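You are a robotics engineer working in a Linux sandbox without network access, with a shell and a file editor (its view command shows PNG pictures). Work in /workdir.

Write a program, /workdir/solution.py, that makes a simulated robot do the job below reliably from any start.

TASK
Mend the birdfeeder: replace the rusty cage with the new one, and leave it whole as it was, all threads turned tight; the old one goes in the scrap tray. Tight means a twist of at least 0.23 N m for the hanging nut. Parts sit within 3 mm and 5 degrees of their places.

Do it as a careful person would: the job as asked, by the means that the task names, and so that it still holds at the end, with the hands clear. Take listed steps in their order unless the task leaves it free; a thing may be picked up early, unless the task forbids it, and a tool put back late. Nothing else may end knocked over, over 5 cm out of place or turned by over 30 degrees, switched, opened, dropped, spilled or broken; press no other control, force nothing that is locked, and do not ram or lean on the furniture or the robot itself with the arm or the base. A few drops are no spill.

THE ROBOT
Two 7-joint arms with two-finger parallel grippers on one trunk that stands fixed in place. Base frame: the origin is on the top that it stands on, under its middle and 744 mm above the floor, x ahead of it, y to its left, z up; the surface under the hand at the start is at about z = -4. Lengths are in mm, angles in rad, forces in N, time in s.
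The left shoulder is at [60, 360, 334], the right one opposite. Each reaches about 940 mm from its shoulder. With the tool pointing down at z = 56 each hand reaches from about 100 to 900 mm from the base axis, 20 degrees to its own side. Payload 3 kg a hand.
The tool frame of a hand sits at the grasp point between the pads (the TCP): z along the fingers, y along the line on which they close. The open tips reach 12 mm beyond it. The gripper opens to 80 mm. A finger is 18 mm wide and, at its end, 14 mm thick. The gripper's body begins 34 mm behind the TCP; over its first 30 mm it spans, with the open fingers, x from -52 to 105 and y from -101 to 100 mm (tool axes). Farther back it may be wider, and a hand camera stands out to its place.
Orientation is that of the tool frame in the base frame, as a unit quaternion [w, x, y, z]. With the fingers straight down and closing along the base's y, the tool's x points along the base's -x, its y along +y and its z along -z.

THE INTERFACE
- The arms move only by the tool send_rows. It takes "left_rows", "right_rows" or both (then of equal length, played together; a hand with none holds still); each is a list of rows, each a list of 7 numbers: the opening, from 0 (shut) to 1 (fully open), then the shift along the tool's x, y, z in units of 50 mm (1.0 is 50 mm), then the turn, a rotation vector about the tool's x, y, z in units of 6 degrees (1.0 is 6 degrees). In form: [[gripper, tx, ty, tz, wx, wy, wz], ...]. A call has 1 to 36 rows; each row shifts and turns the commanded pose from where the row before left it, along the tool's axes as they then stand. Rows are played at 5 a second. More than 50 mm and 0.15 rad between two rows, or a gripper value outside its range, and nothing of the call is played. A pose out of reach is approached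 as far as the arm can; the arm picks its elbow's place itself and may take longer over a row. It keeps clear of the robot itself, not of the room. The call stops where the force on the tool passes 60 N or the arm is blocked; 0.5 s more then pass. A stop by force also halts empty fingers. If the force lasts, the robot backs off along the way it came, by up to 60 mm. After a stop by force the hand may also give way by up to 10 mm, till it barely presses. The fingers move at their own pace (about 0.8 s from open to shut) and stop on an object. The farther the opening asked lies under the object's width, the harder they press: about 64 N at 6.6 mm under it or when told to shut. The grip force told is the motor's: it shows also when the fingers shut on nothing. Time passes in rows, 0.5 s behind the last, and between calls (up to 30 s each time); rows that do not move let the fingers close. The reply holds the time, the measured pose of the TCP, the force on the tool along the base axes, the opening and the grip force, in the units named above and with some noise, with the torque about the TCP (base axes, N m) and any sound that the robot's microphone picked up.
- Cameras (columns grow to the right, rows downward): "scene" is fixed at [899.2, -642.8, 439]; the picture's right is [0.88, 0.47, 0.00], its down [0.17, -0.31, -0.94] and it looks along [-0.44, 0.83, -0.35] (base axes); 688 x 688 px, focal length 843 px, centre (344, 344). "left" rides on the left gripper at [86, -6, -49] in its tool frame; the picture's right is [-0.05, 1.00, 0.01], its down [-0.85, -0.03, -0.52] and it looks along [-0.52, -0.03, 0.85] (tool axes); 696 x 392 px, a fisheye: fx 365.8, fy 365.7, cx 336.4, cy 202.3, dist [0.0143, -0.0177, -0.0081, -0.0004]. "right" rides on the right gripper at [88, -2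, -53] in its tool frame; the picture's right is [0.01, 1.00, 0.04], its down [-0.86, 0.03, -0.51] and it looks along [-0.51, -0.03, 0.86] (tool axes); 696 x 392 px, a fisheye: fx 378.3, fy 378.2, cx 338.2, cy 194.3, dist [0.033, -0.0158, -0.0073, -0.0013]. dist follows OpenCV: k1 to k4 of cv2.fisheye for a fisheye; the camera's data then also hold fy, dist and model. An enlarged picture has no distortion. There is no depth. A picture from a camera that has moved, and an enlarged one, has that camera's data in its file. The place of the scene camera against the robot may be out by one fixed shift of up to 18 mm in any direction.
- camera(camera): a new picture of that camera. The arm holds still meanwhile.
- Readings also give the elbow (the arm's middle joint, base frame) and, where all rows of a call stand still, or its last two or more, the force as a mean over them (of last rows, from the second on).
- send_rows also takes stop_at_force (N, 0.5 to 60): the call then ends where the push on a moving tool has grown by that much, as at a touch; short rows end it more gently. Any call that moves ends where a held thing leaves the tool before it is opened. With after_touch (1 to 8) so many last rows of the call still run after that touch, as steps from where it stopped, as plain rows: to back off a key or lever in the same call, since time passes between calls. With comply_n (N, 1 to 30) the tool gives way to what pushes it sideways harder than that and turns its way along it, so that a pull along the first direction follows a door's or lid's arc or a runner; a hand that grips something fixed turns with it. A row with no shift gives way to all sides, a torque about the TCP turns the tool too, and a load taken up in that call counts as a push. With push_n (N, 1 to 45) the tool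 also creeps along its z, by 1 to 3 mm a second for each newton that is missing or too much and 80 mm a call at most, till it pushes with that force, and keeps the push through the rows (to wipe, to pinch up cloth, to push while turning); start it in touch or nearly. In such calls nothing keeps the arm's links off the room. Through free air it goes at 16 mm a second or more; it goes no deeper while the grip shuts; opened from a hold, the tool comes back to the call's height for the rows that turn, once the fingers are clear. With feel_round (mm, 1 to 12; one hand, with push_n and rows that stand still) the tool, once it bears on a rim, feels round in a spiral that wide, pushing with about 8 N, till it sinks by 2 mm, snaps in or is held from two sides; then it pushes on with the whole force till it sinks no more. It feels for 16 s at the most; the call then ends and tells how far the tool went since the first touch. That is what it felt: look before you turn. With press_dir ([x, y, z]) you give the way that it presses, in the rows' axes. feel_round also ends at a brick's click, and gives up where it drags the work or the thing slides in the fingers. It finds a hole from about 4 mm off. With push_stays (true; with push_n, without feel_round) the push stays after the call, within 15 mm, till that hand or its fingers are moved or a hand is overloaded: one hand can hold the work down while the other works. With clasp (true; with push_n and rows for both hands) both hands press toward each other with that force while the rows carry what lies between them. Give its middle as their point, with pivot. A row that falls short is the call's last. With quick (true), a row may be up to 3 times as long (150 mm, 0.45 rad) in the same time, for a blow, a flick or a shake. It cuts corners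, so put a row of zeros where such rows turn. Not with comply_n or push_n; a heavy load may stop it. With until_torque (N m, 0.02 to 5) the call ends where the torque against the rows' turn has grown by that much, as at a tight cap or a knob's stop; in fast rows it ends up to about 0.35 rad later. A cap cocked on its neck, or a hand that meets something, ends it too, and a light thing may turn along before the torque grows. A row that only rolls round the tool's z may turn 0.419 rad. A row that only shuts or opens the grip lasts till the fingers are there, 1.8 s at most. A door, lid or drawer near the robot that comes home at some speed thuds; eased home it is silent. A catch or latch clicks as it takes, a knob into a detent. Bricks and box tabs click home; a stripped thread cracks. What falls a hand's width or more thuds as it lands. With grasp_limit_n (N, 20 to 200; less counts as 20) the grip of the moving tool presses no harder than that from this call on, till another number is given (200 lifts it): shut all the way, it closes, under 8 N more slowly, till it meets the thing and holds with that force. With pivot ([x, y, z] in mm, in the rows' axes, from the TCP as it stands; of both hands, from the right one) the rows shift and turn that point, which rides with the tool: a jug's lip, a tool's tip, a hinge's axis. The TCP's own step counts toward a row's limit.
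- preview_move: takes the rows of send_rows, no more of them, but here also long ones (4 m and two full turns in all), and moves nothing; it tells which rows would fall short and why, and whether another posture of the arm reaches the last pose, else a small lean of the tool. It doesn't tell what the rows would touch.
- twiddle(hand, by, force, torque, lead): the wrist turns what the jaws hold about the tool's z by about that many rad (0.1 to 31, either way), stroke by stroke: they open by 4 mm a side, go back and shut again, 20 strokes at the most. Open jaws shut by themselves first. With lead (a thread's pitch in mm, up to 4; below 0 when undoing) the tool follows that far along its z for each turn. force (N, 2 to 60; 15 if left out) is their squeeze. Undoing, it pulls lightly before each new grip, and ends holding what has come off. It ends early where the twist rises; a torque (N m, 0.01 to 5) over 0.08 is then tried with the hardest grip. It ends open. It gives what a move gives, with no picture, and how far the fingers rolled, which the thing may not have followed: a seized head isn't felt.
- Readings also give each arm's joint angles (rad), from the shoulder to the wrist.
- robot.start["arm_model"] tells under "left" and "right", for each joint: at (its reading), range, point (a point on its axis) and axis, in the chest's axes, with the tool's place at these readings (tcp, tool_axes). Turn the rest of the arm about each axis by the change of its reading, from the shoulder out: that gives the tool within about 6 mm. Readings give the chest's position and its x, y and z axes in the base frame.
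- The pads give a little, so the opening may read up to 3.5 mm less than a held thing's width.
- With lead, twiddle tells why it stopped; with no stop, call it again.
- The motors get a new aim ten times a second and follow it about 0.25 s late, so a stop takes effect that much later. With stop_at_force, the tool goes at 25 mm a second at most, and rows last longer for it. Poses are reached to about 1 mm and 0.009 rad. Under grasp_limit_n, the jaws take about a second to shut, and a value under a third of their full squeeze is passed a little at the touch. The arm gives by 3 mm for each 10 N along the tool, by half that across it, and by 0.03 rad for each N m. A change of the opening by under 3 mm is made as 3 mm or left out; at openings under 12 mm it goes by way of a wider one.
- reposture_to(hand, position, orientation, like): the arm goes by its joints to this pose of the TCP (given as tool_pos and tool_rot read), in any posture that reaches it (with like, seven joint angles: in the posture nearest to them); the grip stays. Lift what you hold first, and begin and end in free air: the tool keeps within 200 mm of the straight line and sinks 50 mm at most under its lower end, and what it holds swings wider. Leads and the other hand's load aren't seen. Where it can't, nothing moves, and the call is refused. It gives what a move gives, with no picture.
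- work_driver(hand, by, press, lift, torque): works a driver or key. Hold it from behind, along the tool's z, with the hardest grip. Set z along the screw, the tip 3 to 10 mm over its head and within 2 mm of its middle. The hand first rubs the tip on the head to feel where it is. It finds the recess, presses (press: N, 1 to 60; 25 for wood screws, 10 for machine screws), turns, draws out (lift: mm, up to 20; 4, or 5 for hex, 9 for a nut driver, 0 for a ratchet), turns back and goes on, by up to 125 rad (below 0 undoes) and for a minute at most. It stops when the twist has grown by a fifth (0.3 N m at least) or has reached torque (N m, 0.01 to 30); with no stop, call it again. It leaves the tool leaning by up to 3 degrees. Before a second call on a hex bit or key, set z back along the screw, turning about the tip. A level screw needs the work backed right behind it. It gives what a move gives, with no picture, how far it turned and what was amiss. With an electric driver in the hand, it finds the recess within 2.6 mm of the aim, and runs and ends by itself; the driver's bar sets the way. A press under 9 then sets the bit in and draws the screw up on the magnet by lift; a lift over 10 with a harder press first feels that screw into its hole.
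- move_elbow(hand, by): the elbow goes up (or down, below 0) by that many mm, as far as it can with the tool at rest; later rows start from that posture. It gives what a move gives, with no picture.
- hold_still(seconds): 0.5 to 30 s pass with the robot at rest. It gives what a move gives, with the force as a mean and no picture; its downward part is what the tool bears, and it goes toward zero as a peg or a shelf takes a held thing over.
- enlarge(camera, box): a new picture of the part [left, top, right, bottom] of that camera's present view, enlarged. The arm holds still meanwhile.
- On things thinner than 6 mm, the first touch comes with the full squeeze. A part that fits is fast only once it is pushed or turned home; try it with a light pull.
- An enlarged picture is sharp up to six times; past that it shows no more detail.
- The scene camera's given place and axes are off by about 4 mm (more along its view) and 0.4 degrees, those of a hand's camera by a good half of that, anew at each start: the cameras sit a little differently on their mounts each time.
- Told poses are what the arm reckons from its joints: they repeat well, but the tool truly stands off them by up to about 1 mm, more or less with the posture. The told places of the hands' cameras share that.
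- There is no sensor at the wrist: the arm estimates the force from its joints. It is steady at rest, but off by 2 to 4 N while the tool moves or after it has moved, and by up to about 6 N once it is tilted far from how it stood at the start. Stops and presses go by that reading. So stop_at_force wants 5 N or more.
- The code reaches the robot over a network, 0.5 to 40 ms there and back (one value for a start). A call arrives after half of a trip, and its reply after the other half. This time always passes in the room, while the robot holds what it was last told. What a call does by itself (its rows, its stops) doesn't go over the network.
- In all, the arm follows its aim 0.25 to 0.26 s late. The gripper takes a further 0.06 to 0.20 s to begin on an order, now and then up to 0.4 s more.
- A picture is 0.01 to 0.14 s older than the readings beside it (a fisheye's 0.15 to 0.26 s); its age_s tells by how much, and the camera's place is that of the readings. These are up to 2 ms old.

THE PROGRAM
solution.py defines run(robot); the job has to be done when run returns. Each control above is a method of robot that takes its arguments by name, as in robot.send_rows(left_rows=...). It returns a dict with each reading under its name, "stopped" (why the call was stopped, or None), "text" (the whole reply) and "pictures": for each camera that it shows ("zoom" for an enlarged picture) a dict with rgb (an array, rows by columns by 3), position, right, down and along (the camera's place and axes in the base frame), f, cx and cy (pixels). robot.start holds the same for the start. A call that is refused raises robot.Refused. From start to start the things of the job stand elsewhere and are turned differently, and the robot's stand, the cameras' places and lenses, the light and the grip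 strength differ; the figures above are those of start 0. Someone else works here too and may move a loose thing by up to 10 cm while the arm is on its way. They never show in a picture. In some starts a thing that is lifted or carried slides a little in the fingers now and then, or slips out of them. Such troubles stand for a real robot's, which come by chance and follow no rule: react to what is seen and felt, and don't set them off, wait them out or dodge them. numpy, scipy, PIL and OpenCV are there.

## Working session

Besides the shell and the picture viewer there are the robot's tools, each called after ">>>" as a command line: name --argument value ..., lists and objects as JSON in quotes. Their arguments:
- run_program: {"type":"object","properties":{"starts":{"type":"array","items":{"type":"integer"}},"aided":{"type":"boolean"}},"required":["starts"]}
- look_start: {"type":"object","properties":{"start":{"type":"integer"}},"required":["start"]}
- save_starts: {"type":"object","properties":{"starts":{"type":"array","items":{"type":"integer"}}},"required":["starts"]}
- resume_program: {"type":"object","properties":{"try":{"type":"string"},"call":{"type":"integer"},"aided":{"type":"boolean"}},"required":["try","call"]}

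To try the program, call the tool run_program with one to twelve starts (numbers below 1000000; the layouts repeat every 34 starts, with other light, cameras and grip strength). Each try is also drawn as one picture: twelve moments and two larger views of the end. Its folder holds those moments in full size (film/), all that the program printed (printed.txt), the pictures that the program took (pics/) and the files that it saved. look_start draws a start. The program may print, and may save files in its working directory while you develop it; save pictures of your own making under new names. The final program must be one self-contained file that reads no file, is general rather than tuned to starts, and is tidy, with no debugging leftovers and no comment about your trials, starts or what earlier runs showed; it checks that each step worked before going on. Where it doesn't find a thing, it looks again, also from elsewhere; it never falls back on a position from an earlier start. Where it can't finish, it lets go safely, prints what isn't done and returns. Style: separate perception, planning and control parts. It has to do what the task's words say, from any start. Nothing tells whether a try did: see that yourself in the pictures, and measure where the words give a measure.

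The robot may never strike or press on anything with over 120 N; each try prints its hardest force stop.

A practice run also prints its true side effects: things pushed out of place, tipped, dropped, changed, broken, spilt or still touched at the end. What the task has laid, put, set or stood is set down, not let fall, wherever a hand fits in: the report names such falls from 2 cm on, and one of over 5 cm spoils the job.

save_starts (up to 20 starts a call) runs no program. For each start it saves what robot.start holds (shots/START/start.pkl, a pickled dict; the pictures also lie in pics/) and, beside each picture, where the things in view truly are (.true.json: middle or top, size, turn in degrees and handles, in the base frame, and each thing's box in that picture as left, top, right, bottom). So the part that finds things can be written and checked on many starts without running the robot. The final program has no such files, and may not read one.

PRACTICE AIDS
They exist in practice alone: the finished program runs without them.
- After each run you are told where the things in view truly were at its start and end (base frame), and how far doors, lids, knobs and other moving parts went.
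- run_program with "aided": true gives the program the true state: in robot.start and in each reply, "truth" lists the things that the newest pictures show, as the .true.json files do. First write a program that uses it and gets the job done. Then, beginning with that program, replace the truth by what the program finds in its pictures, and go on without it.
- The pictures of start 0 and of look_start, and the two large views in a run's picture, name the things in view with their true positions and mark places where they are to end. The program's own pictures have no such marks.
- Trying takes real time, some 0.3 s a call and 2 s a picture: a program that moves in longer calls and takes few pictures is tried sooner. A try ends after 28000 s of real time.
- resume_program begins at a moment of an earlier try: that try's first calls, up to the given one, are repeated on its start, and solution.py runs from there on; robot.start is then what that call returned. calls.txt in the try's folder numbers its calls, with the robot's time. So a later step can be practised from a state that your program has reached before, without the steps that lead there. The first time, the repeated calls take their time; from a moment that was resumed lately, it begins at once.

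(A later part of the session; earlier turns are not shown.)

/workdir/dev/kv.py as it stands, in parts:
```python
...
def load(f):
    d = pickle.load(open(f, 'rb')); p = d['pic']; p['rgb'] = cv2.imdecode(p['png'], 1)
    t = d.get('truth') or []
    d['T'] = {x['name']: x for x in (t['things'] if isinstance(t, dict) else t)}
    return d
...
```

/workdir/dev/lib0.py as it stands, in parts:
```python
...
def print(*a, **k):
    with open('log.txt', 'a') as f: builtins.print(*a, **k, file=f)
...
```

>>> run_program --starts '[0,1,3,4,6,8,9,10,18,19,45,46]' --aided true

```text
start 0: the program ran to its end; ended at 822 s after 542 calls; force stops 0; side effects: none; picture: runs/016_start0/film.png
truly, at the start (base frame, mm): feeder base middle [483.0, 41.0, 95.0], turned 104.0 degrees; new cage middle [463.0, 349.0, 64.0], turned -165.0 degrees; green hood middle [483.0, 41.0, 153.0], turned 104.0 degrees; hanging nut middle [483.0, 41.0, 201.0], turned -143.0 degrees; rusty cage middle [483.0, 41.0, 69.0], turned 104.0 degrees; feeder scrap top [411.0, -158.0, 8.0], turned -120.0 degrees; bird feeder leaflet middle [294.0, 213.0, 128.0], turned 85.0 degrees; scrap tray middle [411.0, -158.0, 19.0], turned -120.0 degrees; cork project board middle [428.0, 85.0, 0.0], turned 85.0 degrees
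truly, at the end (base frame, mm): feeder base middle [482.0, 43.0, 95.0], turned 106.0 degrees; new cage middle [414.0, 119.0, 41.0], turned 151.0 degrees; green collar middle [531.0, -70.0, 16.0], turned 102.0 degrees; green hood middle [542.0, 225.0, 28.0], turned 105.0 degrees; hanging nut middle [575.0, -81.0, 28.0], turned 83.0 degrees; rusty cage middle [413.0, -157.0, 68.0], turned 105.0 degrees; feeder scrap top [411.0, -158.0, 8.0], turned -120.0 degrees; bird feeder leaflet middle [293.0, 213.0, 128.0], turned 85.0 degrees; scrap tray middle [411.0, -158.0, 19.0], turned -120.0 degrees
Trouble: the hanging nut has left the fingers.
Trouble: the collar has left the fingers.
Trouble: the new cage has left the fingers.
Trouble: no hand gets at the new cage.
Trouble: the left hand did not get to [721.  71. 260.]: it fell short.
Trouble: the right hand did not get to [442. 162. 221.]: it fell short.
Trouble: the right hand did not get to [442. 162. 221.]: it fell short.
Trouble: the right hand did not get to [442. 162. 221.]: it fell short.
Trouble: the right hand did not get to [442. 162. 221.]: it fell short.
Trouble: the right hand did not get to [442. 162. 221.]: it fell short.
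Trouble: the right hand did not get to [442. 162. 221.]: it fell short.
Trouble: the right hand did not get to [442. 162. 221.]: it fell short.
Trouble: the right hand did not get to [442. 162. 220.]: it fell short.
Trouble: the right hand did not get to [442. 162. 221.]: it fell short.
Not done: put the new cage on; put the collar on; put the hood on; put the hanging nut on; tighten the hanging nut

start 1: the program ran to its end; ended at 803 s after 567 calls; force stops 0; side effects: feeder collar was dropped, not set down; feeder nut was dropped, not set down; feeder rusty was dropped, not set down; picture: runs/016_start1/film.png
truly, at the start (base frame, mm): feeder base middle [540.0, 56.0, 95.0], turned 136.0 degrees; new cage middle [531.0, 272.0, 65.0], turned -44.0 degrees; green hood middle [540.0, 56.0, 150.0], turned 136.0 degrees; hanging nut middle [540.0, 56.0, 196.0], turned 136.0 degrees; rusty cage middle [540.0, 56.0, 70.0], turned 136.0 degrees; feeder scrap top [418.0, -176.0, 12.0], turned 6.0 degrees; bird feeder leaflet middle [263.0, 176.0, 135.0], turned 93.0 degrees; scrap tray middle [418.0, -176.0, 22.0], turned 6.0 degrees; cork project board middle [414.0, 69.0, 3.0], turned 93.0 degrees
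truly, at the end (base frame, mm): feeder base middle [531.0, 61.0, 95.0], turned 141.0 degrees; new cage middle [531.0, 61.0, 70.0], turned -45.0 degrees; green collar middle [481.0, 204.0, 19.0], turned -139.0 degrees; green hood middle [600.0, -212.0, 31.0], turned 140.0 degrees; hanging nut middle [567.0, -103.0, 30.0], turned -58.0 degrees; rusty cage middle [418.0, -177.0, 69.0], turned 142.0 degrees; feeder scrap top [417.0, -177.0, 12.0], turned 6.0 degrees; cork project board middle [414.0, 69.0, 3.0], turned 93.0 degrees; bird feeder leaflet middle [263.0, 176.0, 135.0], turned 93.0 degrees; scrap tray middle [417.0, -177.0, 22.0], turned 6.0 degrees
Trouble: the hanging nut has left the fingers.
Trouble: the right hand did not get to [579. -26. 187.]: it fell short.
Trouble: the rusty cage has left the fingers.
Trouble: the collar has left the fingers.
Trouble: the right hand did not get to [481. 204. 227.]: it fell short.
Trouble: the right hand did not get to [481. 205. 216.]: it fell short.
Trouble: the right hand did not get to [481. 204. 216.]: it fell short.
Trouble: the right hand did not get to [481. 204. 216.]: it fell short.
Trouble: the right hand did not get to [481. 204. 216.]: it fell short.
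Trouble: the right hand did not get to [481. 204. 216.]: it fell short.
Trouble: the right hand did not get to [481. 204. 216.]: it fell short.
Trouble: the right hand did not get to [481. 204. 216.]: it fell short.
Trouble: the right hand did not get to [481. 204. 216.]: it fell short.
Trouble: the right hand did not get to [481. 204. 216.]: it fell short.
Trouble: the right hand did not get to [481. 204. 216.]: it fell short.
Trouble: the right hand did not get to [481. 204. 190.]: it fell short.
Not done: put the collar on; put the hood on; put the hanging nut on; tighten the hanging nut

start 3: the program ran to its end; ended at 806 s after 525 calls; force stops 0; side effects: none; picture: runs/016_start3/film.png
truly, at the start (base frame, mm): feeder base middle [532.0, 112.0, 86.0], turned 42.0 degrees; new cage middle [501.0, 266.0, 56.0], turned 165.0 degrees; green hood middle [532.0, 112.0, 141.0], turned 42.0 degrees; hanging nut middle [532.0, 112.0, 189.0], turned -128.0 degrees; rusty cage middle [532.0, 112.0, 61.0], turned 42.0 degrees; feeder scrap top [343.0, -182.0, 3.0], turned 157.0 degrees; bird feeder leaflet middle [323.0, 221.0, 122.0], turned 73.0 degrees
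truly, at the end (base frame, mm): feeder base middle [526.0, 121.0, 86.0], turned 46.0 degrees; new cage middle [501.0, 266.0, 56.0], turned 165.0 degrees; green collar middle [562.0, -103.0, 10.0], turned -89.0 degrees; green hood middle [644.0, 279.0, 22.0], turned 46.0 degrees; hanging nut middle [524.0, -16.0, 21.0], turned -96.0 degrees; rusty cage middle [443.0, -3.0, 56.0], turned 105.0 degrees; feeder scrap top [343.0, -182.0, 3.0], turned 157.0 degrees; bird feeder leaflet middle [322.0, 221.0, 122.0], turned 74.0 degrees
Trouble: the collar has left the fingers.
Trouble: the rusty cage has left the fingers.
Trouble: the left hand did not get to [524. -16. 207.]: it fell short.
Trouble: the left hand did not get to [524. -16. 163.]: it fell short.
Trouble: the left hand did not get to [524. -16. 162.]: it fell short.
Trouble: the left hand did not get to [524. -16. 162.]: it fell short.
Trouble: the left hand did not get to [524. -16. 162.]: it fell short.
Trouble: the left hand did not get to [524. -16. 162.]: it fell short.
Trouble: the left hand did not get to [524. -16. 162.]: it fell short.
Trouble: the left hand did not get to [524. -16. 162.]: it fell short.
Not done: put the rusty cage in the scrap tray; put the new cage on; put the collar on; put the hood on; put the hanging nut on; tighten the hanging nut

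start 4: the program ran to its end; ended at 391 s after 276 calls; force stops 0; side effects: feeder nut is still touched; picture: runs/016_start4/film.png
truly, at the start (base frame, mm): feeder base middle [572.0, 47.0, 89.0], turned 62.0 degrees; new cage middle [519.0, 251.0, 59.0], turned 67.0 degrees; green hood middle [572.0, 47.0, 143.0], turned 62.0 degrees; hanging nut middle [572.0, 47.0, 189.0], turned 128.0 degrees; rusty cage middle [572.0, 47.0, 64.0], turned 62.0 degrees; feeder scrap top [417.0, -217.0, 6.0], turned 173.0 degrees; bird feeder leaflet middle [358.0, 175.0, 130.0], turned 76.0 degrees; scrap tray middle [417.0, -217.0, 17.0], turned 173.0 degrees; cork project board middle [469.0, 29.0, -2.0], turned 76.0 degrees
truly, at the end (base frame, mm): feeder base middle [570.0, 52.0, 89.0], turned 65.0 degrees; new cage middle [519.0, 252.0, 59.0], turned 67.0 degrees; green hood middle [570.0, 52.0, 143.0], turned 65.0 degrees; hanging nut middle [507.0, -83.0, 26.0], turned 61.0 degrees; rusty cage middle [570.0, 52.0, 64.0], turned 65.0 degrees; feeder scrap top [417.0, -217.0, 6.0], turned 173.0 degrees; cork project board middle [469.0, 29.0, -2.0], turned 76.0 degrees; scrap tray middle [417.0, -217.0, 17.0], turned 173.0 degrees; bird feeder leaflet middle [358.0, 176.0, 130.0], turned 76.0 degrees
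Trouble: the hanging nut met something above its place.
Trouble: there is no room for the hanging nut.
Trouble: there is no room for the hanging nut.
Trouble: there is no room for the hanging nut.
Trouble: there is no room for the hanging nut.
Trouble: there is no room for the hanging nut.
Trouble: there is no room for the hanging nut.
Trouble: there is no room for the hanging nut.
Trouble: there is no room for the hanging nut.
Trouble: there is no room for the hanging nut.
Trouble: there is no room for the hanging nut.
Trouble: there is no room for the hanging nut.
Trouble: there is no room for the hanging nut.
Trouble: there is no room for the hanging nut.
Not done: take the hood off; take the collar off; put the rusty cage in the scrap tray; put the new cage on; put the collar on; put the hood on; put the hanging nut on; tighten the hanging nut

start 6: the program ran to its end; ended at 1562 s after 1096 calls; force stops 0; side effects: none; picture: runs/016_start6/film.png
truly, at the start (base frame, mm): feeder base middle [560.0, 81.0, 89.0], turned 80.0 degrees; new cage middle [446.0, 273.0, 59.0], turned -143.0 degrees; green hood middle [560.0, 81.0, 143.0], turned 80.0 degrees; hanging nut middle [560.0, 81.0, 188.0], turned -75.0 degrees; rusty cage middle [560.0, 81.0, 64.0], turned 80.0 degrees; feeder scrap top [459.0, -208.0, 7.0], turned -70.0 degrees; scrap tray middle [459.0, -208.0, 17.0], turned -70.0 degrees; cork project board middle [437.0, 27.0, -1.0], turned 93.0 degrees; bird feeder leaflet middle [279.0, 132.0, 133.0], turned 93.0 degrees
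truly, at the end (base frame, mm): feeder base middle [575.0, 76.0, 89.0], turned 65.0 degrees; new cage middle [575.0, 76.0, 64.0], turned -175.0 degrees; green hood middle [576.0, 76.0, 143.0], turned 62.0 degrees; hanging nut middle [575.0, 76.0, 188.0], turned 18.0 degrees; rusty cage middle [462.0, -206.0, 63.0], turned -165.0 degrees; feeder scrap top [460.0, -208.0, 7.0], turned -70.0 degrees; scrap tray middle [460.0, -208.0, 17.0], turned -70.0 degrees; bird feeder leaflet middle [279.0, 133.0, 133.0], turned 93.0 degrees
Trouble: the hanging nut has left the fingers.
Trouble: the rusty cage has left the fingers.
Trouble: the hood has left the fingers.
The feeder is mended.

start 8: the program ran to its end; ended at 1571 s after 1068 calls; force stops 0; side effects: feeder nut on the floor; feeder cage was dropped, not set down; feeder collar was dropped, not set down; feeder nut was dropped, not set down; picture: runs/016_start8/film.png
truly, at the start (base frame, mm): feeder base middle [504.0, 52.0, 90.0], turned 71.0 degrees; new cage middle [429.0, 222.0, 59.0], turned 64.0 degrees; green hood middle [504.0, 52.0, 147.0], turned 72.0 degrees; hanging nut middle [504.0, 52.0, 196.0], turned 18.0 degrees; rusty cage middle [504.0, 52.0, 64.0], turned 72.0 degrees; feeder scrap top [426.0, -235.0, 4.0], turned -83.0 degrees; bird feeder leaflet middle [281.0, 170.0, 124.0], turned 86.0 degrees; scrap tray middle [426.0, -235.0, 15.0], turned -83.0 degrees; cork project board middle [421.0, 43.0, -5.0], turned 86.0 degrees
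truly, at the end (base frame, mm): feeder base middle [502.0, 52.0, 90.0], turned 73.0 degrees; new cage middle [503.0, 52.0, 64.0], turned 123.0 degrees; green hood middle [502.0, 53.0, 147.0], turned 74.0 degrees; rusty cage middle [428.0, -231.0, 63.0], turned 73.0 degrees; feeder scrap top [426.0, -235.0, 4.0], turned -83.0 degrees; bird feeder leaflet middle [281.0, 170.0, 124.0], turned 86.0 degrees; scrap tray middle [426.0, -235.0, 15.0], turned -83.0 degrees
Trouble: the collar has left the fingers.
Trouble: the new cage has left the fingers.
Trouble: the hood has left the fingers.
Trouble: the hanging nut has left the fingers.
Trouble: the hanging nut is not to be seen.
Trouble: the hanging nut is not to be seen.
Trouble: the left hand did not get to [669.  30. 251.]: it fell short.
Trouble: the left hand did not get to [657.   2. 251.]: it fell short.
Trouble: the hanging nut is not to be seen.
Trouble: the left hand did not get to [755.  92. 251.]: it fell short.
Trouble: the left hand did not get to [729.  55. 251.]: it fell short.
Trouble: the left hand did not get to [705.  35. 251.]: it fell short.
Trouble: the left hand did not get to [687.   7. 251.]: it fell short.
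Trouble: the left hand did not get to [664. -19. 251.]: it fell short.
Trouble: the hanging nut is not to be seen.
Not done: put the hanging nut on; tighten the hanging nut

start 9: the program ran to its end; ended at 487 s after 368 calls; force stops 0; side effects: none; picture: runs/016_start9/film.png
truly, at the start (base frame, mm): feeder base middle [496.0, 66.0, 83.0], turned 58.0 degrees; new cage middle [465.0, 195.0, 56.0], turned 108.0 degrees; green hood middle [496.0, 66.0, 132.0], turned 58.0 degrees; hanging nut middle [496.0, 66.0, 173.0], turned 4.0 degrees; rusty cage middle [496.0, 66.0, 60.0], turned 58.0 degrees; feeder scrap top [434.0, -211.0, 9.0], turned -101.0 degrees; scrap tray middle [434.0, -211.0, 20.0], turned -101.0 degrees; bird feeder leaflet middle [316.0, 181.0, 136.0], turned 82.0 degrees; cork project board middle [443.0, 45.0, 0.0], turned 82.0 degrees
truly, at the end (base frame, mm): feeder base middle [485.0, 67.0, 83.0], turned 66.0 degrees; new cage middle [465.0, 195.0, 56.0], turned 108.0 degrees; green hood middle [485.0, 67.0, 132.0], turned 67.0 degrees; hanging nut middle [621.0, 19.0, 13.0], turned -41.0 degrees; rusty cage middle [485.0, 67.0, 60.0], turned 66.0 degrees; feeder scrap top [434.0, -211.0, 9.0], turned -101.0 degrees; bird feeder leaflet middle [313.0, 182.0, 136.0], turned 82.0 degrees; scrap tray middle [434.0, -211.0, 20.0], turned -101.0 degrees
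Trouble: the hanging nut has left the fingers.
Trouble: the left hand did not get to [643.  41.  82.]: it fell short.
Trouble: the left hand did not get to [643.  41.  80.]: it fell short.
Trouble: the left hand did not get to [643.  41.  81.]: it fell short.
Trouble: the left hand did not get to [643.  41.  80.]: it fell short.
Trouble: the left hand did not get to [643.  41.  80.]: it fell short.
Trouble: the left hand did not get to [643.  41.  80.]: it fell short.
Trouble: the left hand did not get to [643.  41.  80.]: it fell short.
Trouble: the left hand did not get to [643.  41.  80.]: it fell short.
Trouble: the left hand did not get to [643.  41.  80.]: it fell short.
Trouble: the left hand did not get to [643.  41.  80.]: it fell short.
Trouble: the left hand did not get to [643.  41.  80.]: it fell short.
Not done: take the hood off; take the collar off; put the rusty cage in the scrap tray; put the new cage on; put the collar on; put the hood on; put the hanging nut on; tighten the hanging nut

start 10: the program ran to its end; ended at 640 s after 458 calls; force stops 0; side effects: feeder cage is still touched; bird feeder leaflet is still touched; picture: runs/016_start10/film.png
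truly, at the start (base frame, mm): feeder base middle [555.0, 18.0, 88.0], turned 30.0 degrees; new cage middle [559.0, 243.0, 58.0], turned 15.0 degrees; green hood middle [555.0, 18.0, 141.0], turned 30.0 degrees; hanging nut middle [555.0, 18.0, 186.0], turned 30.0 degrees; rusty cage middle [555.0, 18.0, 63.0], turned 30.0 degrees; feeder scrap top [382.0, -187.0, 6.0], turned -95.0 degrees; bird feeder leaflet middle [321.0, 217.0, 130.0], turned 78.0 degrees; cork project board middle [439.0, 74.0, -2.0], turned 78.0 degrees; scrap tray middle [382.0, -187.0, 16.0], turned -95.0 degrees
truly, at the end (base frame, mm): feeder base middle [554.0, 19.0, 88.0], turned 31.0 degrees; new cage middle [548.0, 185.0, 119.0], turned 129.0 degrees; green collar middle [632.0, 157.0, 14.0], turned 12.0 degrees; green hood middle [541.0, -236.0, 25.0], turned 32.0 degrees; hanging nut middle [540.0, -115.0, 25.0], turned 85.0 degrees; rusty cage middle [382.0, -183.0, 62.0], turned 32.0 degrees; feeder scrap top [382.0, -187.0, 6.0], turned -95.0 degrees; bird feeder leaflet middle [327.0, 218.0, 130.0], turned 79.0 degrees; cork project board middle [439.0, 74.0, -2.0], turned 78.0 degrees; scrap tray middle [382.0, -187.0, 16.0], turned -95.0 degrees
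Trouble: the new cage has left the fingers.
Trouble: the left hand did not get to [717.   9. 251.]: it fell short.
Trouble: the left hand did not get to [721.   8. 251.]: it fell short.
Trouble: the left hand did not get to [721.   8. 251.]: it fell short.
Trouble: the left hand did not get to [524. 163. 164.]: it fell short.
Trouble: the left hand did not get to [525. 163. 164.]: it fell short.
Trouble: the left hand did not get to [524. 163. 163.]: it fell short.
Trouble: the left hand did not get to [524. 163. 164.]: it fell short.
Trouble: the left hand did not get to [525. 163. 164.]: it fell short.
Trouble: the left hand did not get to [524. 163. 164.]: it fell short.
Trouble: the left hand did not get to [524. 163. 163.]: it fell short.
Trouble: the left hand did not get to [524. 163. 164.]: it fell short.
Trouble: the left hand did not get to [525. 163. 164.]: it fell short.
Not done: put the new cage on; put the collar on; put the hood on; put the hanging nut on; tighten the hanging nut

start 18: the program ran to its end; ended at 927 s after 696 calls; force stops 0; side effects: none; picture: runs/016_start18/film.png
truly, at the start (base frame, mm): feeder base middle [559.0, 84.0, 89.0], turned 64.0 degrees; new cage middle [559.0, 288.0, 59.0], turned 114.0 degrees; green hood middle [559.0, 83.0, 143.0], turned 64.0 degrees; hanging nut middle [559.0, 84.0, 189.0], turned 74.0 degrees; rusty cage middle [559.0, 84.0, 64.0], turned 64.0 degrees; feeder scrap top [396.0, -156.0, 7.0], turned -27.0 degrees; scrap tray middle [396.0, -156.0, 18.0], turned -27.0 degrees; bird feeder leaflet middle [304.0, 215.0, 131.0], turned 80.0 degrees; cork project board middle [424.0, 77.0, -2.0], turned 80.0 degrees
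truly, at the end (base frame, mm): feeder base middle [562.0, 77.0, 89.0], turned 63.0 degrees; new cage middle [563.0, 77.0, 64.0], turned 104.0 degrees; green hood middle [562.0, 78.0, 143.0], turned 53.0 degrees; hanging nut middle [562.0, 77.0, 188.0], turned -30.0 degrees; rusty cage middle [396.0, -155.0, 63.0], turned 72.0 degrees; feeder scrap top [396.0, -156.0, 7.0], turned -27.0 degrees; bird feeder leaflet middle [304.0, 215.0, 131.0], turned 80.0 degrees; scrap tray middle [396.0, -156.0, 18.0], turned -27.0 degrees
Trouble: the hanging nut has left the fingers.
The feeder is mended.

start 19: the program ran to its end; ended at 888 s after 673 calls; force stops 0; side effects: none; picture: runs/016_start19/film.png
truly, at the start (base frame, mm): feeder base middle [561.0, 53.0, 85.0], turned 103.0 degrees; new cage middle [479.0, 205.0, 56.0], turned -119.0 degrees; green hood middle [561.0, 53.0, 138.0], turned 103.0 degrees; hanging nut middle [561.0, 53.0, 183.0], turned -81.0 degrees; rusty cage middle [561.0, 53.0, 61.0], turned 103.0 degrees; feeder scrap top [510.0, -270.0, 5.0], turned -80.0 degrees; scrap tray middle [510.0, -270.0, 15.0], turned -80.0 degrees; cork project board middle [464.0, -16.0, -4.0], turned 95.0 degrees
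truly, at the end (base frame, mm): feeder base middle [568.0, 52.0, 85.0], turned 100.0 degrees; new cage middle [568.0, 52.0, 61.0], turned -122.0 degrees; green hood middle [568.0, 52.0, 138.0], turned 104.0 degrees; hanging nut middle [568.0, 52.0, 182.0], turned -25.0 degrees; rusty cage middle [508.0, -269.0, 60.0], turned 104.0 degrees; feeder scrap top [510.0, -270.0, 5.0], turned -80.0 degrees; scrap tray middle [510.0, -270.0, 15.0], turned -80.0 degrees; cork project board middle [464.0, -16.0, -4.0], turned 95.0 degrees
The feeder is mended.

start 45: the program ran to its end; ended at 1087 s after 840 calls; force stops 0; side effects: none; picture: runs/016_start45/film.png
truly, at the start (base frame, mm): feeder base middle [552.0, -35.0, 94.0], turned 121.0 degrees; new cage middle [475.0, 178.0, 64.0], turned -18.0 degrees; green hood middle [552.0, -35.0, 148.0], turned 121.0 degrees; hanging nut middle [552.0, -35.0, 193.0], turned 121.0 degrees; rusty cage middle [552.0, -35.0, 69.0], turned 121.0 degrees; feeder scrap top [430.0, -264.0, 12.0], turned -14.0 degrees; scrap tray middle [430.0, -264.0, 24.0], turned -14.0 degrees; bird feeder leaflet middle [319.0, 124.0, 131.0], turned 83.0 degrees
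truly, at the end (base frame, mm): feeder base middle [563.0, -36.0, 94.0], turned 112.0 degrees; new cage middle [562.0, -36.0, 69.0], turned -29.0 degrees; green hood middle [562.0, -36.0, 148.0], turned 110.0 degrees; hanging nut middle [563.0, -36.0, 193.0], turned 44.0 degrees; rusty cage middle [430.0, -263.0, 68.0], turned 123.0 degrees; feeder scrap top [430.0, -263.0, 12.0], turned -14.0 degrees; bird feeder leaflet middle [319.0, 125.0, 131.0], turned 83.0 degrees; scrap tray middle [430.0, -263.0, 24.0], turned -14.0 degrees; cork project board middle [451.0, -11.0, 3.0], turned 83.0 degrees
Trouble: the hood has left the fingers.
The feeder is mended.

start 46: the program ran to its end; ended at 868 s after 672 calls; force stops 0; side effects: none; picture: runs/016_start46/film.png
truly, at the start (base frame, mm): feeder base middle [549.0, 148.0, 88.0], turned 109.0 degrees; new cage middle [583.0, 275.0, 61.0], turned 177.0 degrees; green hood middle [549.0, 148.0, 138.0], turned 109.0 degrees; hanging nut middle [549.0, 148.0, 181.0], turned -137.0 degrees; rusty cage middle [549.0, 148.0, 65.0], turned 109.0 degrees; feeder scrap top [382.0, -147.0, 12.0], turned -101.0 degrees; bird feeder leaflet middle [289.0, 249.0, 141.0], turned 80.0 degrees; scrap tray middle [382.0, -147.0, 23.0], turned -101.0 degrees; cork project board middle [413.0, 110.0, 4.0], turned 80.0 degrees
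truly, at the end (base frame, mm): feeder base middle [556.0, 147.0, 88.0], turned 94.0 degrees; new cage middle [556.0, 147.0, 65.0], turned 149.0 degrees; green hood middle [557.0, 147.0, 138.0], turned 93.0 degrees; hanging nut middle [556.0, 147.0, 180.0], turned -4.0 degrees; rusty cage middle [384.0, -148.0, 64.0], turned 121.0 degrees; feeder scrap top [382.0, -147.0, 12.0], turned -101.0 degrees; bird feeder leaflet middle [289.0, 249.0, 141.0], turned 80.0 degrees; scrap tray middle [382.0, -147.0, 23.0], turned -101.0 degrees
The feeder is mended.
```

```bash
cd /workdir; for s in 0 1 3 8 9 10; do echo "== $s"; grep -n -B4 "did not get to" runs/016_start$s/log.txt | grep -v "^--" | cut -c1-330 | awk '!seen[substr($0,index($0,"]"),70)]++' | head -14; done
```

```text
== 0
228-[461 669]    tumbled at [415.7 115.7   4.4]
229-[461 669]    fit101 new cage v2 [383.1  69.7  47.6] lean 96.1 q 0.66 err [0.7 0.1 0.4] tilt 84
230-[467 684]    tumbled at [444.  164.    4.4]
231-[467 684]    fit102 new cage v2 [452.4 176.6  34.4] lean 84.8 q 0.59 err [ 6.5  8.2 -1.3] tilt 84
232:[468 698] ! find Trouble('the left hand did not get to [721.  71. 260.]: it fell short')
233:[468 698] ! survey Trouble('the left hand did not get to [721.  71. 260.]: it fell short')
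241-[474 707] < working_grip right [575.  -80.9  19.3] az 270 tilt 0 reach True touch 0 crowd 0
242-[474 707] > recover new cage
243-[474 707] < rescue_grip right [439.7 157.9  39.4] az 237 tilt 15 reach True touch 0 crowd 1
244-[474 707] > pick new cage
245:[476 714] ! pick Trouble('the right hand did not get to [442. 162. 221.]: it fell short')
246:[476 714] ! recover Trouble('the right hand did not get to [442. 162. 221.]: it fell short')
321-[523 785] < rescue_grip right [439.7 158.   39.4] az 237 tilt 15 reach True touch 0 crowd 1
336:[533 806] ! pick Trouble('the right hand did not get to [442. 162. 220.]: it fell short')
== 1
102-[281 380] < working_grip right [579.1 -26.2  22.5] az 285 tilt 0 reach True touch 61 crowd 82
103-[281 380] > recover hanging nut
104-[281 380] < rescue_grip right [580.3 -28.3  23.5] az 120 tilt 55 reach True touch 0 crowd 6
105-[281 380] > pick hanging nut
106:[283 392] ! pick Trouble('the right hand did not get to [579. -26. 187.]: it fell short')
107:[283 392] ! recover Trouble('the right hand did not get to [579. -26. 187.]: it fell short')
292-[546 771]    fit126 collar v1 [ 700.4 -179.3   10.6] lean 1.3 q 0.97 err [-1.3  0.7  1. ] tilt 0
293-[546 771]    fit127 collar v1 [ 700.4 -179.3   10.6] lean 1.4 q 0.97 err [-1.3  0.7  1. ] tilt 0
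294-[546 771]    fit128 collar v1 [ 700.4 -179.3   10.6] lean 1.4 q 0.95 err [-1.3  0.7  1. ] tilt 0
295-[546 771] < setting_down [481.1 204.4  39. ] az 210 tilt -0 lean 1
296:[548 780] ! put_aside Trouble('the right hand did not get to [481. 204. 227.]: it fell short')
297:[548 780] ! recover Trouble('the right hand did not get to [481. 204. 227.]: it fell short')
302-[550 780]    fit130 collar v1 [485.1 191.8 201.9] lean 1.0 q 0.98 err [-0.7 -0.1  1.3] tilt 0
303-[550 780]    fit131 collar v1 [485.1 191.7 201.9] lean 1.1 q 0.98 err [-0.7 -0.1  1.3] tilt 0
== 3
244-[451 643] < working_grip right [444.2  -4.2 106.8] az 125 tilt 45 reach True touch 0 crowd 0
245-[451 643] > recover hanging nut
246-[451 643] < rescue_grip left [524.5 -16.6  15.1] az 345 tilt -15 reach True touch 0 crowd 0
247-[451 643] > pick hanging nut
248:[454 662] ! pick Trouble('the left hand did not get to [524. -16. 207.]: it fell short')
249:[454 662] ! recover Trouble('the left hand did not get to [524. -16. 207.]: it fell short')
262:[464 683] ! pick Trouble('the left hand did not get to [524. -16. 163.]: it fell short')
263:[464 683] ! recover Trouble('the left hand did not get to [524. -16. 163.]: it fell short')
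276:[474 703] ! pick Trouble('the left hand did not get to [524. -16. 162.]: it fell short')
277:[474 703] ! recover Trouble('the left hand did not get to [524. -16. 162.]: it fell short')
== 8
398-[781 1145]    fit178 rusty cage v2 [ 427.8 -231.2   -1.3] lean 0.0 q 0.61 err [-0.2 -0.2 -5.6] tilt 0
399-[781 1145] < likely_places
400-[781 1145] > find hanging nut
401-[788 1154]    fit179 hanging nut v2 [507.2  49.6 170.2] lean 9.5 q 0.22 err [-356.5 -368.6  931.9] tilt 112 yaw -2 by 73.0
402:[789 1159] ! find Trouble('the left hand did not get to [669.  30. 251.]: it fell short')
403:[789 1159] ! survey Trouble('the left hand did not get to [669.  30. 251.]: it fell short')
406-[795 1168]    fit181 rusty cage v2 [ 426.9 -232.3   -2.8] lean 0.0 q 0.60 err [-1.1 -1.3 -7.1] tilt 0
409-[802 1175]    fit182 hanging nut v2 [505.   49.3 171.2] lean 5.3 q 0.22 err [-355.6 -367.7  933.2] tilt 112 yaw -12 by 73.0
410:[803 1179] ! find Trouble('the left hand did not get to [657.   2. 251.]: it fell short')
411:[803 1179] ! survey Trouble('the left hand did not get to [657.   2. 251.]: it fell short')
450-[904 1329]    fit202 rusty cage v2 [ 427.1 -232.1   -1.9] lean 0.0 q 0.60 err [-0.9 -1.1 -6.2] tilt 0
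453-[911 1338]    fit203 hanging nut v2 [505.   49.6 169.1] lean 5.3 q 0.23 err [-355.7 -367.4  931.1] tilt 112 yaw -13 by 73.0
454:[912 1342] ! find Trouble('the left hand did not get to [755.  92. 251.]: it fell short')
455:[912 1342] ! survey Trouble('the left hand did not get to [755.  92. 251.]: it fell short')
== 9
125-[326 442]    fit55 hanging nut v1 [587.6 -36.4  31.7] lean 111.9 q 1.01 err [ 2.  -0.1 -1.7] tilt 112 yaw 0 by 66.0
126-[326 442]    fit56 hanging nut v1 [587.5 -36.5  31.3] lean 111.5 q 1.01 err [ 1.9 -0.1 -2. ] tilt 112 yaw 1 by 66.0
127-[326 442]    fit57 hanging nut v1 [587.6 -36.6  31. ] lean 111.2 q 1.01 err [ 2.  -0.2 -2.2] tilt 112 yaw 0 by 66.0
128-[326 442] < setting_down [643.1  41.   27.2] az 225 tilt 55 lean 88
129:[328 446] ! put_aside Trouble('the left hand did not get to [643.  41.  82.]: it fell short')
130:[328 446] ! recover Trouble('the left hand did not get to [643.  41.  82.]: it fell short')
134-[330 447]    fit58 hanging nut v1 [601.9  -8.9  75.7] lean 102.0 q 0.95 err [ 1.1  1.7 -1.5] tilt 104 yaw -0 by 66.0
135-[330 447]    fit59 hanging nut v1 [601.9  -8.9  75.6] lean 102.9 q 0.96 err [ 1.1  1.7 -1.8] tilt 104 yaw -1 by 66.0
136-[330 447]    fit60 hanging nut v1 [601.9  -9.   75.6] lean 102.2 q 0.96 err [ 1.1  1.7 -1.5] tilt 104 yaw -1 by 66.0
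137-[330 447] < setting_down [642.7  41.1  27.6] az 225 tilt 55 lean 86
138:[331 448] ! put_aside Trouble('the left hand did not get to [643.  41.  80.]: it fell short')
141-[333 449]    fit61 hanging nut v1 [601.2  -6.7  75.6] lean 101.8 q 0.96 err [ 1.1  1.5 -1.4] tilt 103 yaw 0 by 66.0
142-[333 449]    fit62 hanging nut v1 [601.2  -6.7  75.6] lean 101.7 q 0.96 err [ 1.1  1.5 -1.4] tilt 103 yaw 0 by 66.0
143-[333 449]    fit63 hanging nut v1 [601.3  -6.7  75.7] lean 101.9 q 0.96 err [ 1.1  1.5 -1.4] tilt 103 yaw 0 by 66.0
== 10
183-[372 499]    fit87 hanging nut v2 [ 538.6 -116.    -1.9] lean 0.0 q 0.61 err [-1.4 -1.  -5.3] tilt 0 yaw -2 by 31.0
184-[372 499] < likely_places [704.  52.] [637. 297.] [356. 164.] [720. 128.] [356.  48.]
185-[372 499] > find new cage
186-[379 513]    fit88 new cage v2 [553.1  18.7   6.1] lean 2.0 q 0.20 err [ -84.3 -280.2   30.1] tilt 90
187:[380 518] ! find Trouble('the left hand did not get to [717.   9. 251.]: it fell short')
188:[380 518] ! survey Trouble('the left hand did not get to [717.   9. 251.]: it fell short')
194-[386 526]    fit93 hanging nut v2 [ 538.5 -116.1    0.5] lean 0.0 q 0.63 err [-1.5 -1.1 -2.9] tilt 0 yaw -1 by 31.0
195-[386 526] < likely_places [708.  52.] [641. 293.] [717. 117.] [356. 160.] [336.  40.]
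197-[393 540]    fit94 new cage v2 [553.8  17.7   8.1] lean 3.7 q 0.21 err [ -81.9 -282.    32.1] tilt 90
198:[394 544] ! find Trouble('the left hand did not get to [721.   8. 251.]: it fell short')
199:[394 544] ! survey Trouble('the left hand did not get to [721.   8. 251.]: it fell short')
208-[407 569]    fit100 new cage v2 [554.7  17.6   5.7] lean 2.6 q 0.20 err [ -81.  -280.4   29.7] tilt 90
209-[413 576]    tumbled at [636.6 296.6   2.3]
210-[413 576]    fit101 new cage v2 [592.6 266.2  31.4] lean 90.0 q 0.70 err [-0.3  0.8  0.4] tilt 90
```

```bash
cd /workdir && cat dev/ik.py; python3 - <<'P'
import pickle,numpy as np
np.set_printoptions(precision=3,suppress=True,linewidth=200)
s=pickle.load(open('shots/0/start.pkl','rb'))
for k in ('left','right'):
    print(k)
    for a,b in s['arm_model'][k].items(): print(a,np.array(b).tolist())
P
grep -n -A12 "> park" runs/016_start4/log.txt | cut -c1-260 | head -30; tail -22 runs/016_start4/moves.txt | head -10 | cut -c1-220
```

```text
import pickle, json, numpy as np, sys
from scipy.spatial.transform import Rotation as Rot
sys.path.insert(0,'dev')
UP=np.array([0,0,1.])
def frame(az, tilt=0.0):
    d = np.array([np.cos(az), np.sin(az), 0])
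    z = np.sin(tilt) * d - np.cos(tilt) * UP
    x = np.cos(tilt) * d + np.sin(tilt) * UP
    return np.column_stack([x, np.cross(z, x), z])
import cv2
def rot(v): return cv2.Rodrigues(np.asarray(v,float))[0]
class Kin:
    def __init__(s, m, chest):
        s.q0=np.array(m['at']); s.rng=np.array(m['range']); s.pt=np.array(m['point'])+chest; s.ax=np.array(m['axis']); s.ax/=np.linalg.norm(s.ax,axis=1)[:,None]
        s.tcp=np.array(m['tcp'])+chest; s.R0=np.array(m['tool_axes']).T
    def fk(s,q):
        R=np.eye(3); t=np.zeros(3); P=[];A=[]
        for i in range(7):
            P.append(R@s.pt[i]+t); A.append(R@s.ax[i])
            Ri=rot(s.ax[i]*(q[i]-s.q0[i])); t=t+R@(s.pt[i]-Ri@s.pt[i]); R=R@Ri
        return R@s.tcp+t, R@s.R0, np.array(P), np.array(A)
    def ik(s,p,R,q,n=60):
        q=q.copy(); mid=s.rng.mean(1); half=np.diff(s.rng)[:,0]/2
        for it in range(n):
            p1,R1,P,A=s.fk(q)
            e=np.r_[(p-p1)/300, cv2.Rodrigues(R@R1.T)[0][:,0]]
            J=np.vstack([np.cross(A,p1-P).T/300,A.T])
            Jp=J.T@np.linalg.inv(J@J.T+1e-3*np.eye(6))
            u=(q-mid)/half
            dq=Jp@e+(np.eye(7)-Jp@J)@(-0.3*u**5-0.02*u)*(it<n-3)
            q=np.clip(q+dq*min(1,0.3/np.abs(dq).max()),s.rng[:,0]+.02,s.rng[:,1]-.02)
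        return q,np.linalg.norm(e)<0.01
if __name__=='__main__':
    np.set_printoptions(precision=2,suppress=True,linewidth=150)
    st=pickle.load(open('shots/0/start.pkl','rb'))
    for side,pts,azs in (('right',[(482,106),(577,114),(540,-40),(330,-150),(450,-230),(600,-200)],range(90,480,30)),('left',[(482,106),(550,-40),(577,114),(430,222),(463,349),(638,289)],range(-120,300,30))):
        K=Kin(st['arm_model'][side],np.array([0,0,334.]))
        print(side,'      ',' '.join(f'{a:5d}' for a in azs))
        for x,y in pts:
          for z in (20,120,300):
            out=[]
            for az in azs:
                q=K.q0; ok=True
                for k in np.linspace(0.1,1,10):
                    q,o=K.ik(K.tcp*(1-k)+k*np.array([x,y,z]),frame(np.radians(180+(az-180)*k),np.radians(45)*k),q,10)
                m=np.min(np.minimum(q-K.rng[:,0],K.rng[:,1]-q))
                out.append(f'{m:5.2f}' if o else '    -')
            print(f'{x:4d}{y:5d}{z:4d}',' '.join(out))
left
at [0.16458, -0.25098, 0.09285, 2.16124, 0.02391, 1.23011, 0.24627]
range [[-2.86234, 2.86234], [-1.72788, 1.72788], [-2.86234, 2.86234], [0.10472, 3.03687], [-2.86234, 2.86234], [-0.57596, 3.12414], [-3.64774, 2.07694]]
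point [[60.0, 360.0, 0.0], [60.0, 360.0, 0.0], [-17.4, 372.9, 306.1], [59.8, 352.3, 326.5], [437.1, 255.3, 276.1], [437.1, 255.3, 276.1], [522.4, 233.8, 169.1]]
axis [[0.0, 0.0, -1.0], [0.1639, 0.9865, 0.0], [0.245, -0.0407, -0.9687], [0.2519, 0.9675, 0.023], [-0.9141, 0.23, 0.3339], [0.2442, 0.9697, 0.0004], [-0.0004, -0.0003, 1.0]]
slides [False, False, False, False, False, False, False]
tcp [522.5, 233.9, 69.1]
tool_axes [[-1.0, 0.0004, -0.0004], [0.0004, 1.0, 0.0003], [0.0004, 0.0003, -1.0]]
right
at [0.33283, -0.04992, 0.07924, 1.91899, 0.00401, 1.27235, 0.41155]
range [[-2.86234, 2.86234], [-1.72788, 1.72788], [-2.86234, 2.86234], [0.10472, 3.03687], [-2.86234, 2.86234], [-0.57596, 3.12414], [-3.64774, 2.07694]]
point [[60.0, -360.0, 0.0], [60.0, -360.0, 0.0], [45.1, -365.2, 315.6], [120.6, -332.1, 319.7], [479.2, -175.6, 285.7], [479.2, -175.6, 285.7], [559.9, -140.5, 178.7]]
axis [[0.0, 0.0, 1.0], [-0.3267, 0.9451, 0.0], [-0.0472, -0.0163, 0.9988], [-0.4004, 0.9163, -0.004], [0.8763, 0.3816, -0.294], [-0.3993, 0.9168, -0.0001], [0.0001, -0.0001, -1.0]]
slides [False, False, False, False, False, False, False]
tcp [559.9, -140.5, 78.7]
tool_axes [[-1.0, 0.0007, -0.0001], [0.0007, 1.0, -0.0001], [0.0001, -0.0001, -1.0]]
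76:[229 305] > park hanging nut
77-[229 305] < working_grip right [569.4  52.  188.6] az 165 tilt 0 reach True touch 0 crowd 0
78-[229 305] > pick hanging nut
79-[235 312]    fit37 hanging nut v1 [569.   51.9 173.4] lean 0.0 q 1.07 err [-1.  -0.1  0.3] tilt 0 yaw 0 by 65.0
80-[239 317]    fit38 hanging nut v1 [569.1  51.8 173.1] lean 0.0 q 1.00 err [-0.9 -0.2  0. ] tilt 0 yaw 0 by 65.0
81-[241 320] > check_nut_free
82-[243 321]    fit39 hood v1 [569.9  51.7 120.6] lean 0.5 q 0.94 err [-0.3  0.7  0.1] tilt 0
83-[243 321] > set_down
84-[243 321] > lower
85-[245 323] INJECT ('hanging nut', 1, 'x', 0.15) [560.3  34.1 194.9]
86-[250 336] ! lower Trouble('the hanging nut met something above its place')
87-[250 336] ! set_down Trouble('the hanging nut met something above its place')
88-[250 336] ! park Trouble('the hanging nut met something above its place')
241 319.9 right 5 {} [568.8, 52.2, 200.6] [-2.1, 0.3, -2.2] [-0.18, -0.23, -0.02] 25.8 34.0 None
242 320.7 right 1 {} [568.8, 52.1, 200.3] [-2.1, 0.2, -2.2] [-0.18, -0.22, -0.03] 25.8 34.6 None
244 321.6 right 1 {} [568.8, 52.1, 209.9] [-1.0, 0.7, -2.0] [-0.05, -0.12, -0.12] 25.8 34.0 None
245 322.6 right 2 {} [560.4, 34.1, 210.0] [-0.1, 2.0, -1.9] [-0.26, -0.02, -0.03] 25.8 33.8 None
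246 323.9 right 3 {} [560.3, 34.1, 209.8] [-0.6, 1.8, -0.7] [-0.26, -0.19, -0.01] 34.2 0.1 None
247 325.4 right 3 {} [560.3, 34.0, 209.8] [-0.7, 1.6, -0.8] [-0.28, -0.18, 0.0] 4.2 33.7 None
248 327.5 right 8 {} [511.1, -72.3, 209.4] [-2.1, -0.6, -0.1] [0.09, -0.18, -0.09] 4.2 34.2 None
249 334.9 right 36 {'stop_at_force': 12} [513.5, -71.8, 53.5] [-0.6, 0.4, 1.3] [0.09, -0.15, -0.07] 4.2 33.3 stopped in row 34 (right hand): the force on the tool changed by as much as was asked; the commanded pose now l
250 335.8 right 2 {} [512.1, -72.2, 53.9] [-0.4, -0.2, 0.5] [0.01, -0.19, -0.01] 4.2 34.2 None
251 336.5 right 1 {} [512.0, -72.2, 53.9] [-0.4, -0.1, 0.4] [0.01, -0.19, -0.01] 4.2 34.2 None
```

```bash
cd /workdir && ls runs/016_start0 | head; sed -n '466,470p' runs/016_start0/calls.txt | cut -c1-400; for x in "0 468" "0 476" "1 283" "1 548" "3 454" "8 789" "8 803" "8 912" "9 328" "10 380"; do set -- $x; grep -B1 "^$2 " runs/016_start$1/moves.txt | cut -c1-200; done; grep -n "did not get to .524" -B12 runs/016_start10/log.txt | head -30 | cut -c1-200
```

```text
calls.txt
film
film.png
log.txt
moves.txt
notes.pkl
pics
printed.txt
solution.py
466 684.0 s send_rows
467 684.0 s enlarge
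468 698.3 s send_rows
469 702.6 s send_rows
470 704.5 s send_rows
466 684.0 left 1 {} [406.5, 224.2, 259.5] [-3.0, 1.3, 0.3] [0.03, -0.2, 0.14] 80.0 0.1 None
468 698.3 left 19 {} [649.6, 106.9, 261.2] [-0.9, -1.7, -0.3] [0.07, 0.04, 0.03] 80.0 0.1 None
475 710.8 left 4 {} [429.6, 340.1, 410.7] [-2.1, -0.7, 2.1] [0.16, -0.22, -0.06] 80.0 0.1 None
476 713.5 right 10 {} [447.9, 142.5, 232.2] [0.1, 1.1, 1.0] [0.01, -0.06, -0.05] 80.0 0.1 None
282 389.9 right 2 {} [650.3, 14.0, 260.7] [-0.4, -0.5, -0.6] [-0.13, 0.04, 0.05] 54.9 0.1 None
283 391.7 right 21 {} [631.2, 3.5, 242.1] [0.2, 0.7, 0.4] [-0.23, 0.24, -0.07] 54.9 0.1 None
547 774.5 right 14 {} [702.2, -181.1, 227.0] [0.2, -0.2, -0.3] [0.09, 0.09, 0.06] 58.1 32.9 None
548 779.7 right 23 {} [486.0, 192.4, 226.4] [1.4, -0.2, -1.1] [0.05, 0.12, -0.06] 58.1 32.8 None
453 656.1 left 2 {} [430.1, 339.4, 410.0] [-1.2, -2.8, -0.9] [0.22, -0.32, -0.56] 54.6 0.1 None
454 661.6 left 22 {} [504.4, 55.6, 248.9] [1.8, -2.7, 0.4] [0.26, 0.31, -0.12] 54.6 0.1 None
787 1154.5 left 1 {} [602.7, 144.1, 423.1] [-1.3, 0.8, 0.3] [-0.12, -0.14, -0.06] 80.0 0.0 None
789 1159.3 left 17 {} [657.2, 52.4, 283.9] [-2.4, 1.4, 0.2] [-0.19, -0.18, 0.05] 80.0 0.0 None
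801 1175.3 left 1 {} [603.0, 145.3, 422.8] [-2.8, -0.7, 0.1] [-0.1, -0.21, 0.0] 80.0 0.0 None
803 1179.1 left 17 {} [646.3, 30.2, 287.1] [-4.0, -1.7, 1.7] [0.13, -0.3, 0.16] 80.0 0.0 None
910 1338.5 left 1 {} [603.6, 143.5, 422.6] [0.5, 0.3, -0.9] [-0.19, 0.18, 0.0] 80.0 0.0 None
912 1342.5 left 19 {} [717.1, 105.2, 293.8] [-2.8, -0.7, -0.6] [-0.08, -0.33, 0.1] 80.0 0.1 None
327 444.1 left 4 {} [586.0, -38.4, 81.9] [-1.9, 1.1, -1.6] [-0.1, -0.39, -0.15] 22.7 68.2 None
328 446.0 left 18 {} [603.0, -11.1, 82.0] [0.2, 1.6, 1.5] [-0.14, -0.27, 0.27] 22.7 68.1 None
378 513.1 left 1 {} [650.5, 115.4, 257.1] [-3.3, -0.8, 0.9] [0.12, -0.42, 0.02] 79.9 0.0 None
380 518.2 left 17 {} [703.6, 31.0, 252.0] [-2.8, 0.8, -0.6] [-0.02, -0.22, 0.17] 79.9 0.1 None
221-[420 598] > recover new cage
222-[420 598] < rescue_grip left [678.4 326.3  33.3] az 215 tilt 50 reach True touch 0 crowd 0
223-[420 598] > pick new cage
224-[424 608]    fit108 new cage v1 [592.6 265.5  32.2] lean 91.7 q 0.76 err [-0.1 -0.2 -0.4] tilt 90
225-[428 613]    fit109 new cage v1 [594.  265.8  32.4] lean 91.7 q 0.75 err [ 1.   0.5 -0.2] tilt 90
226-[430 617] > put_aside
227-[430 617] > check_hold
228-[432 618]    fit110 new cage v1 [594.8 265.3  44. ] lean 90.5 q 0.79 err [ 1.1 -0.4  0.5] tilt 90
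229-[432 618]    fit111 new cage v1 [594.1 264.9  43.7] lean 91.2 q 0.76 err [ 0.3 -0.6 -0.5] tilt 90
230-[432 618]    fit112 new cage v1 [594.1 265.   43.7] lean 91.2 q 0.77 err [ 0.3 -0.6 -0.5] tilt 90
231-[432 618] < setting_down [524.2 162.7 111.9] az 345 tilt -40 lean 1
232-[434 625]    text ['the left forearm leant on something, up to 11 N']
233:[434 625] ! put_aside Trouble('the left hand did not get to [524. 163. 164.]: it fell short')
234:[434 625] ! recover Trouble('the left hand did not get to [524. 163. 164.]: it fell short')
--
237-[436 625]    truth new cage [639.0, 297.0, 43.0] -> [555.0, 182.0, 117.0] tilt 12
238-[436 625]    fit113 new cage v1 [564.8 176.1  63.8] lean 12.4 q 0.82 err [0.2 0.9 0.6] tilt 12
239-[436 625]    fit114 new cage v1 [564.9 176.   63.8] lean 12.8 q 0.81 err [0.  1.1 0.5] tilt 12
240-[436 625]    fit115 new cage v1 [564.9 176.   63.8] lean 12.8 q 0.80 err [-0.   1.1  0.5] tilt 12
241-[436 625] < setting_down [524.7 162.8 112. ] az 345 tilt -40 lean 1
242-[437 626] ! put_aside Trouble('the left hand did not get to [525. 163. 164.]: it fell short')
243-[437 626] > put_aside
244-[437 626] > check_hold
245-[439 627]    fit116 new cage v1 [563.7 176.8  64. ] lean 12.4 q 0.81 err [1.1 0.6 0.8] tilt 12
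246-[439 627]    fit117 new cage v1 [563.8 176.7  64. ] lean 12.7 q 0.81 err [1.  0.7 0.7] tilt 12
247-[439 627]    fit118 new cage v1 [563.8 176.7  64. ] lean 12.6 q 0.81 err [1.  0.7 0.7] tilt 12
248-[439 627] < setting_down [524.2 163.  111.7] az 345 tilt -40 lean 1
249:[440 628] ! put_aside Trouble('the left hand did not get to [524. 163. 163.]: it fell short')
250-[440 628] > put_aside
251-[440 628] > check_hold
```

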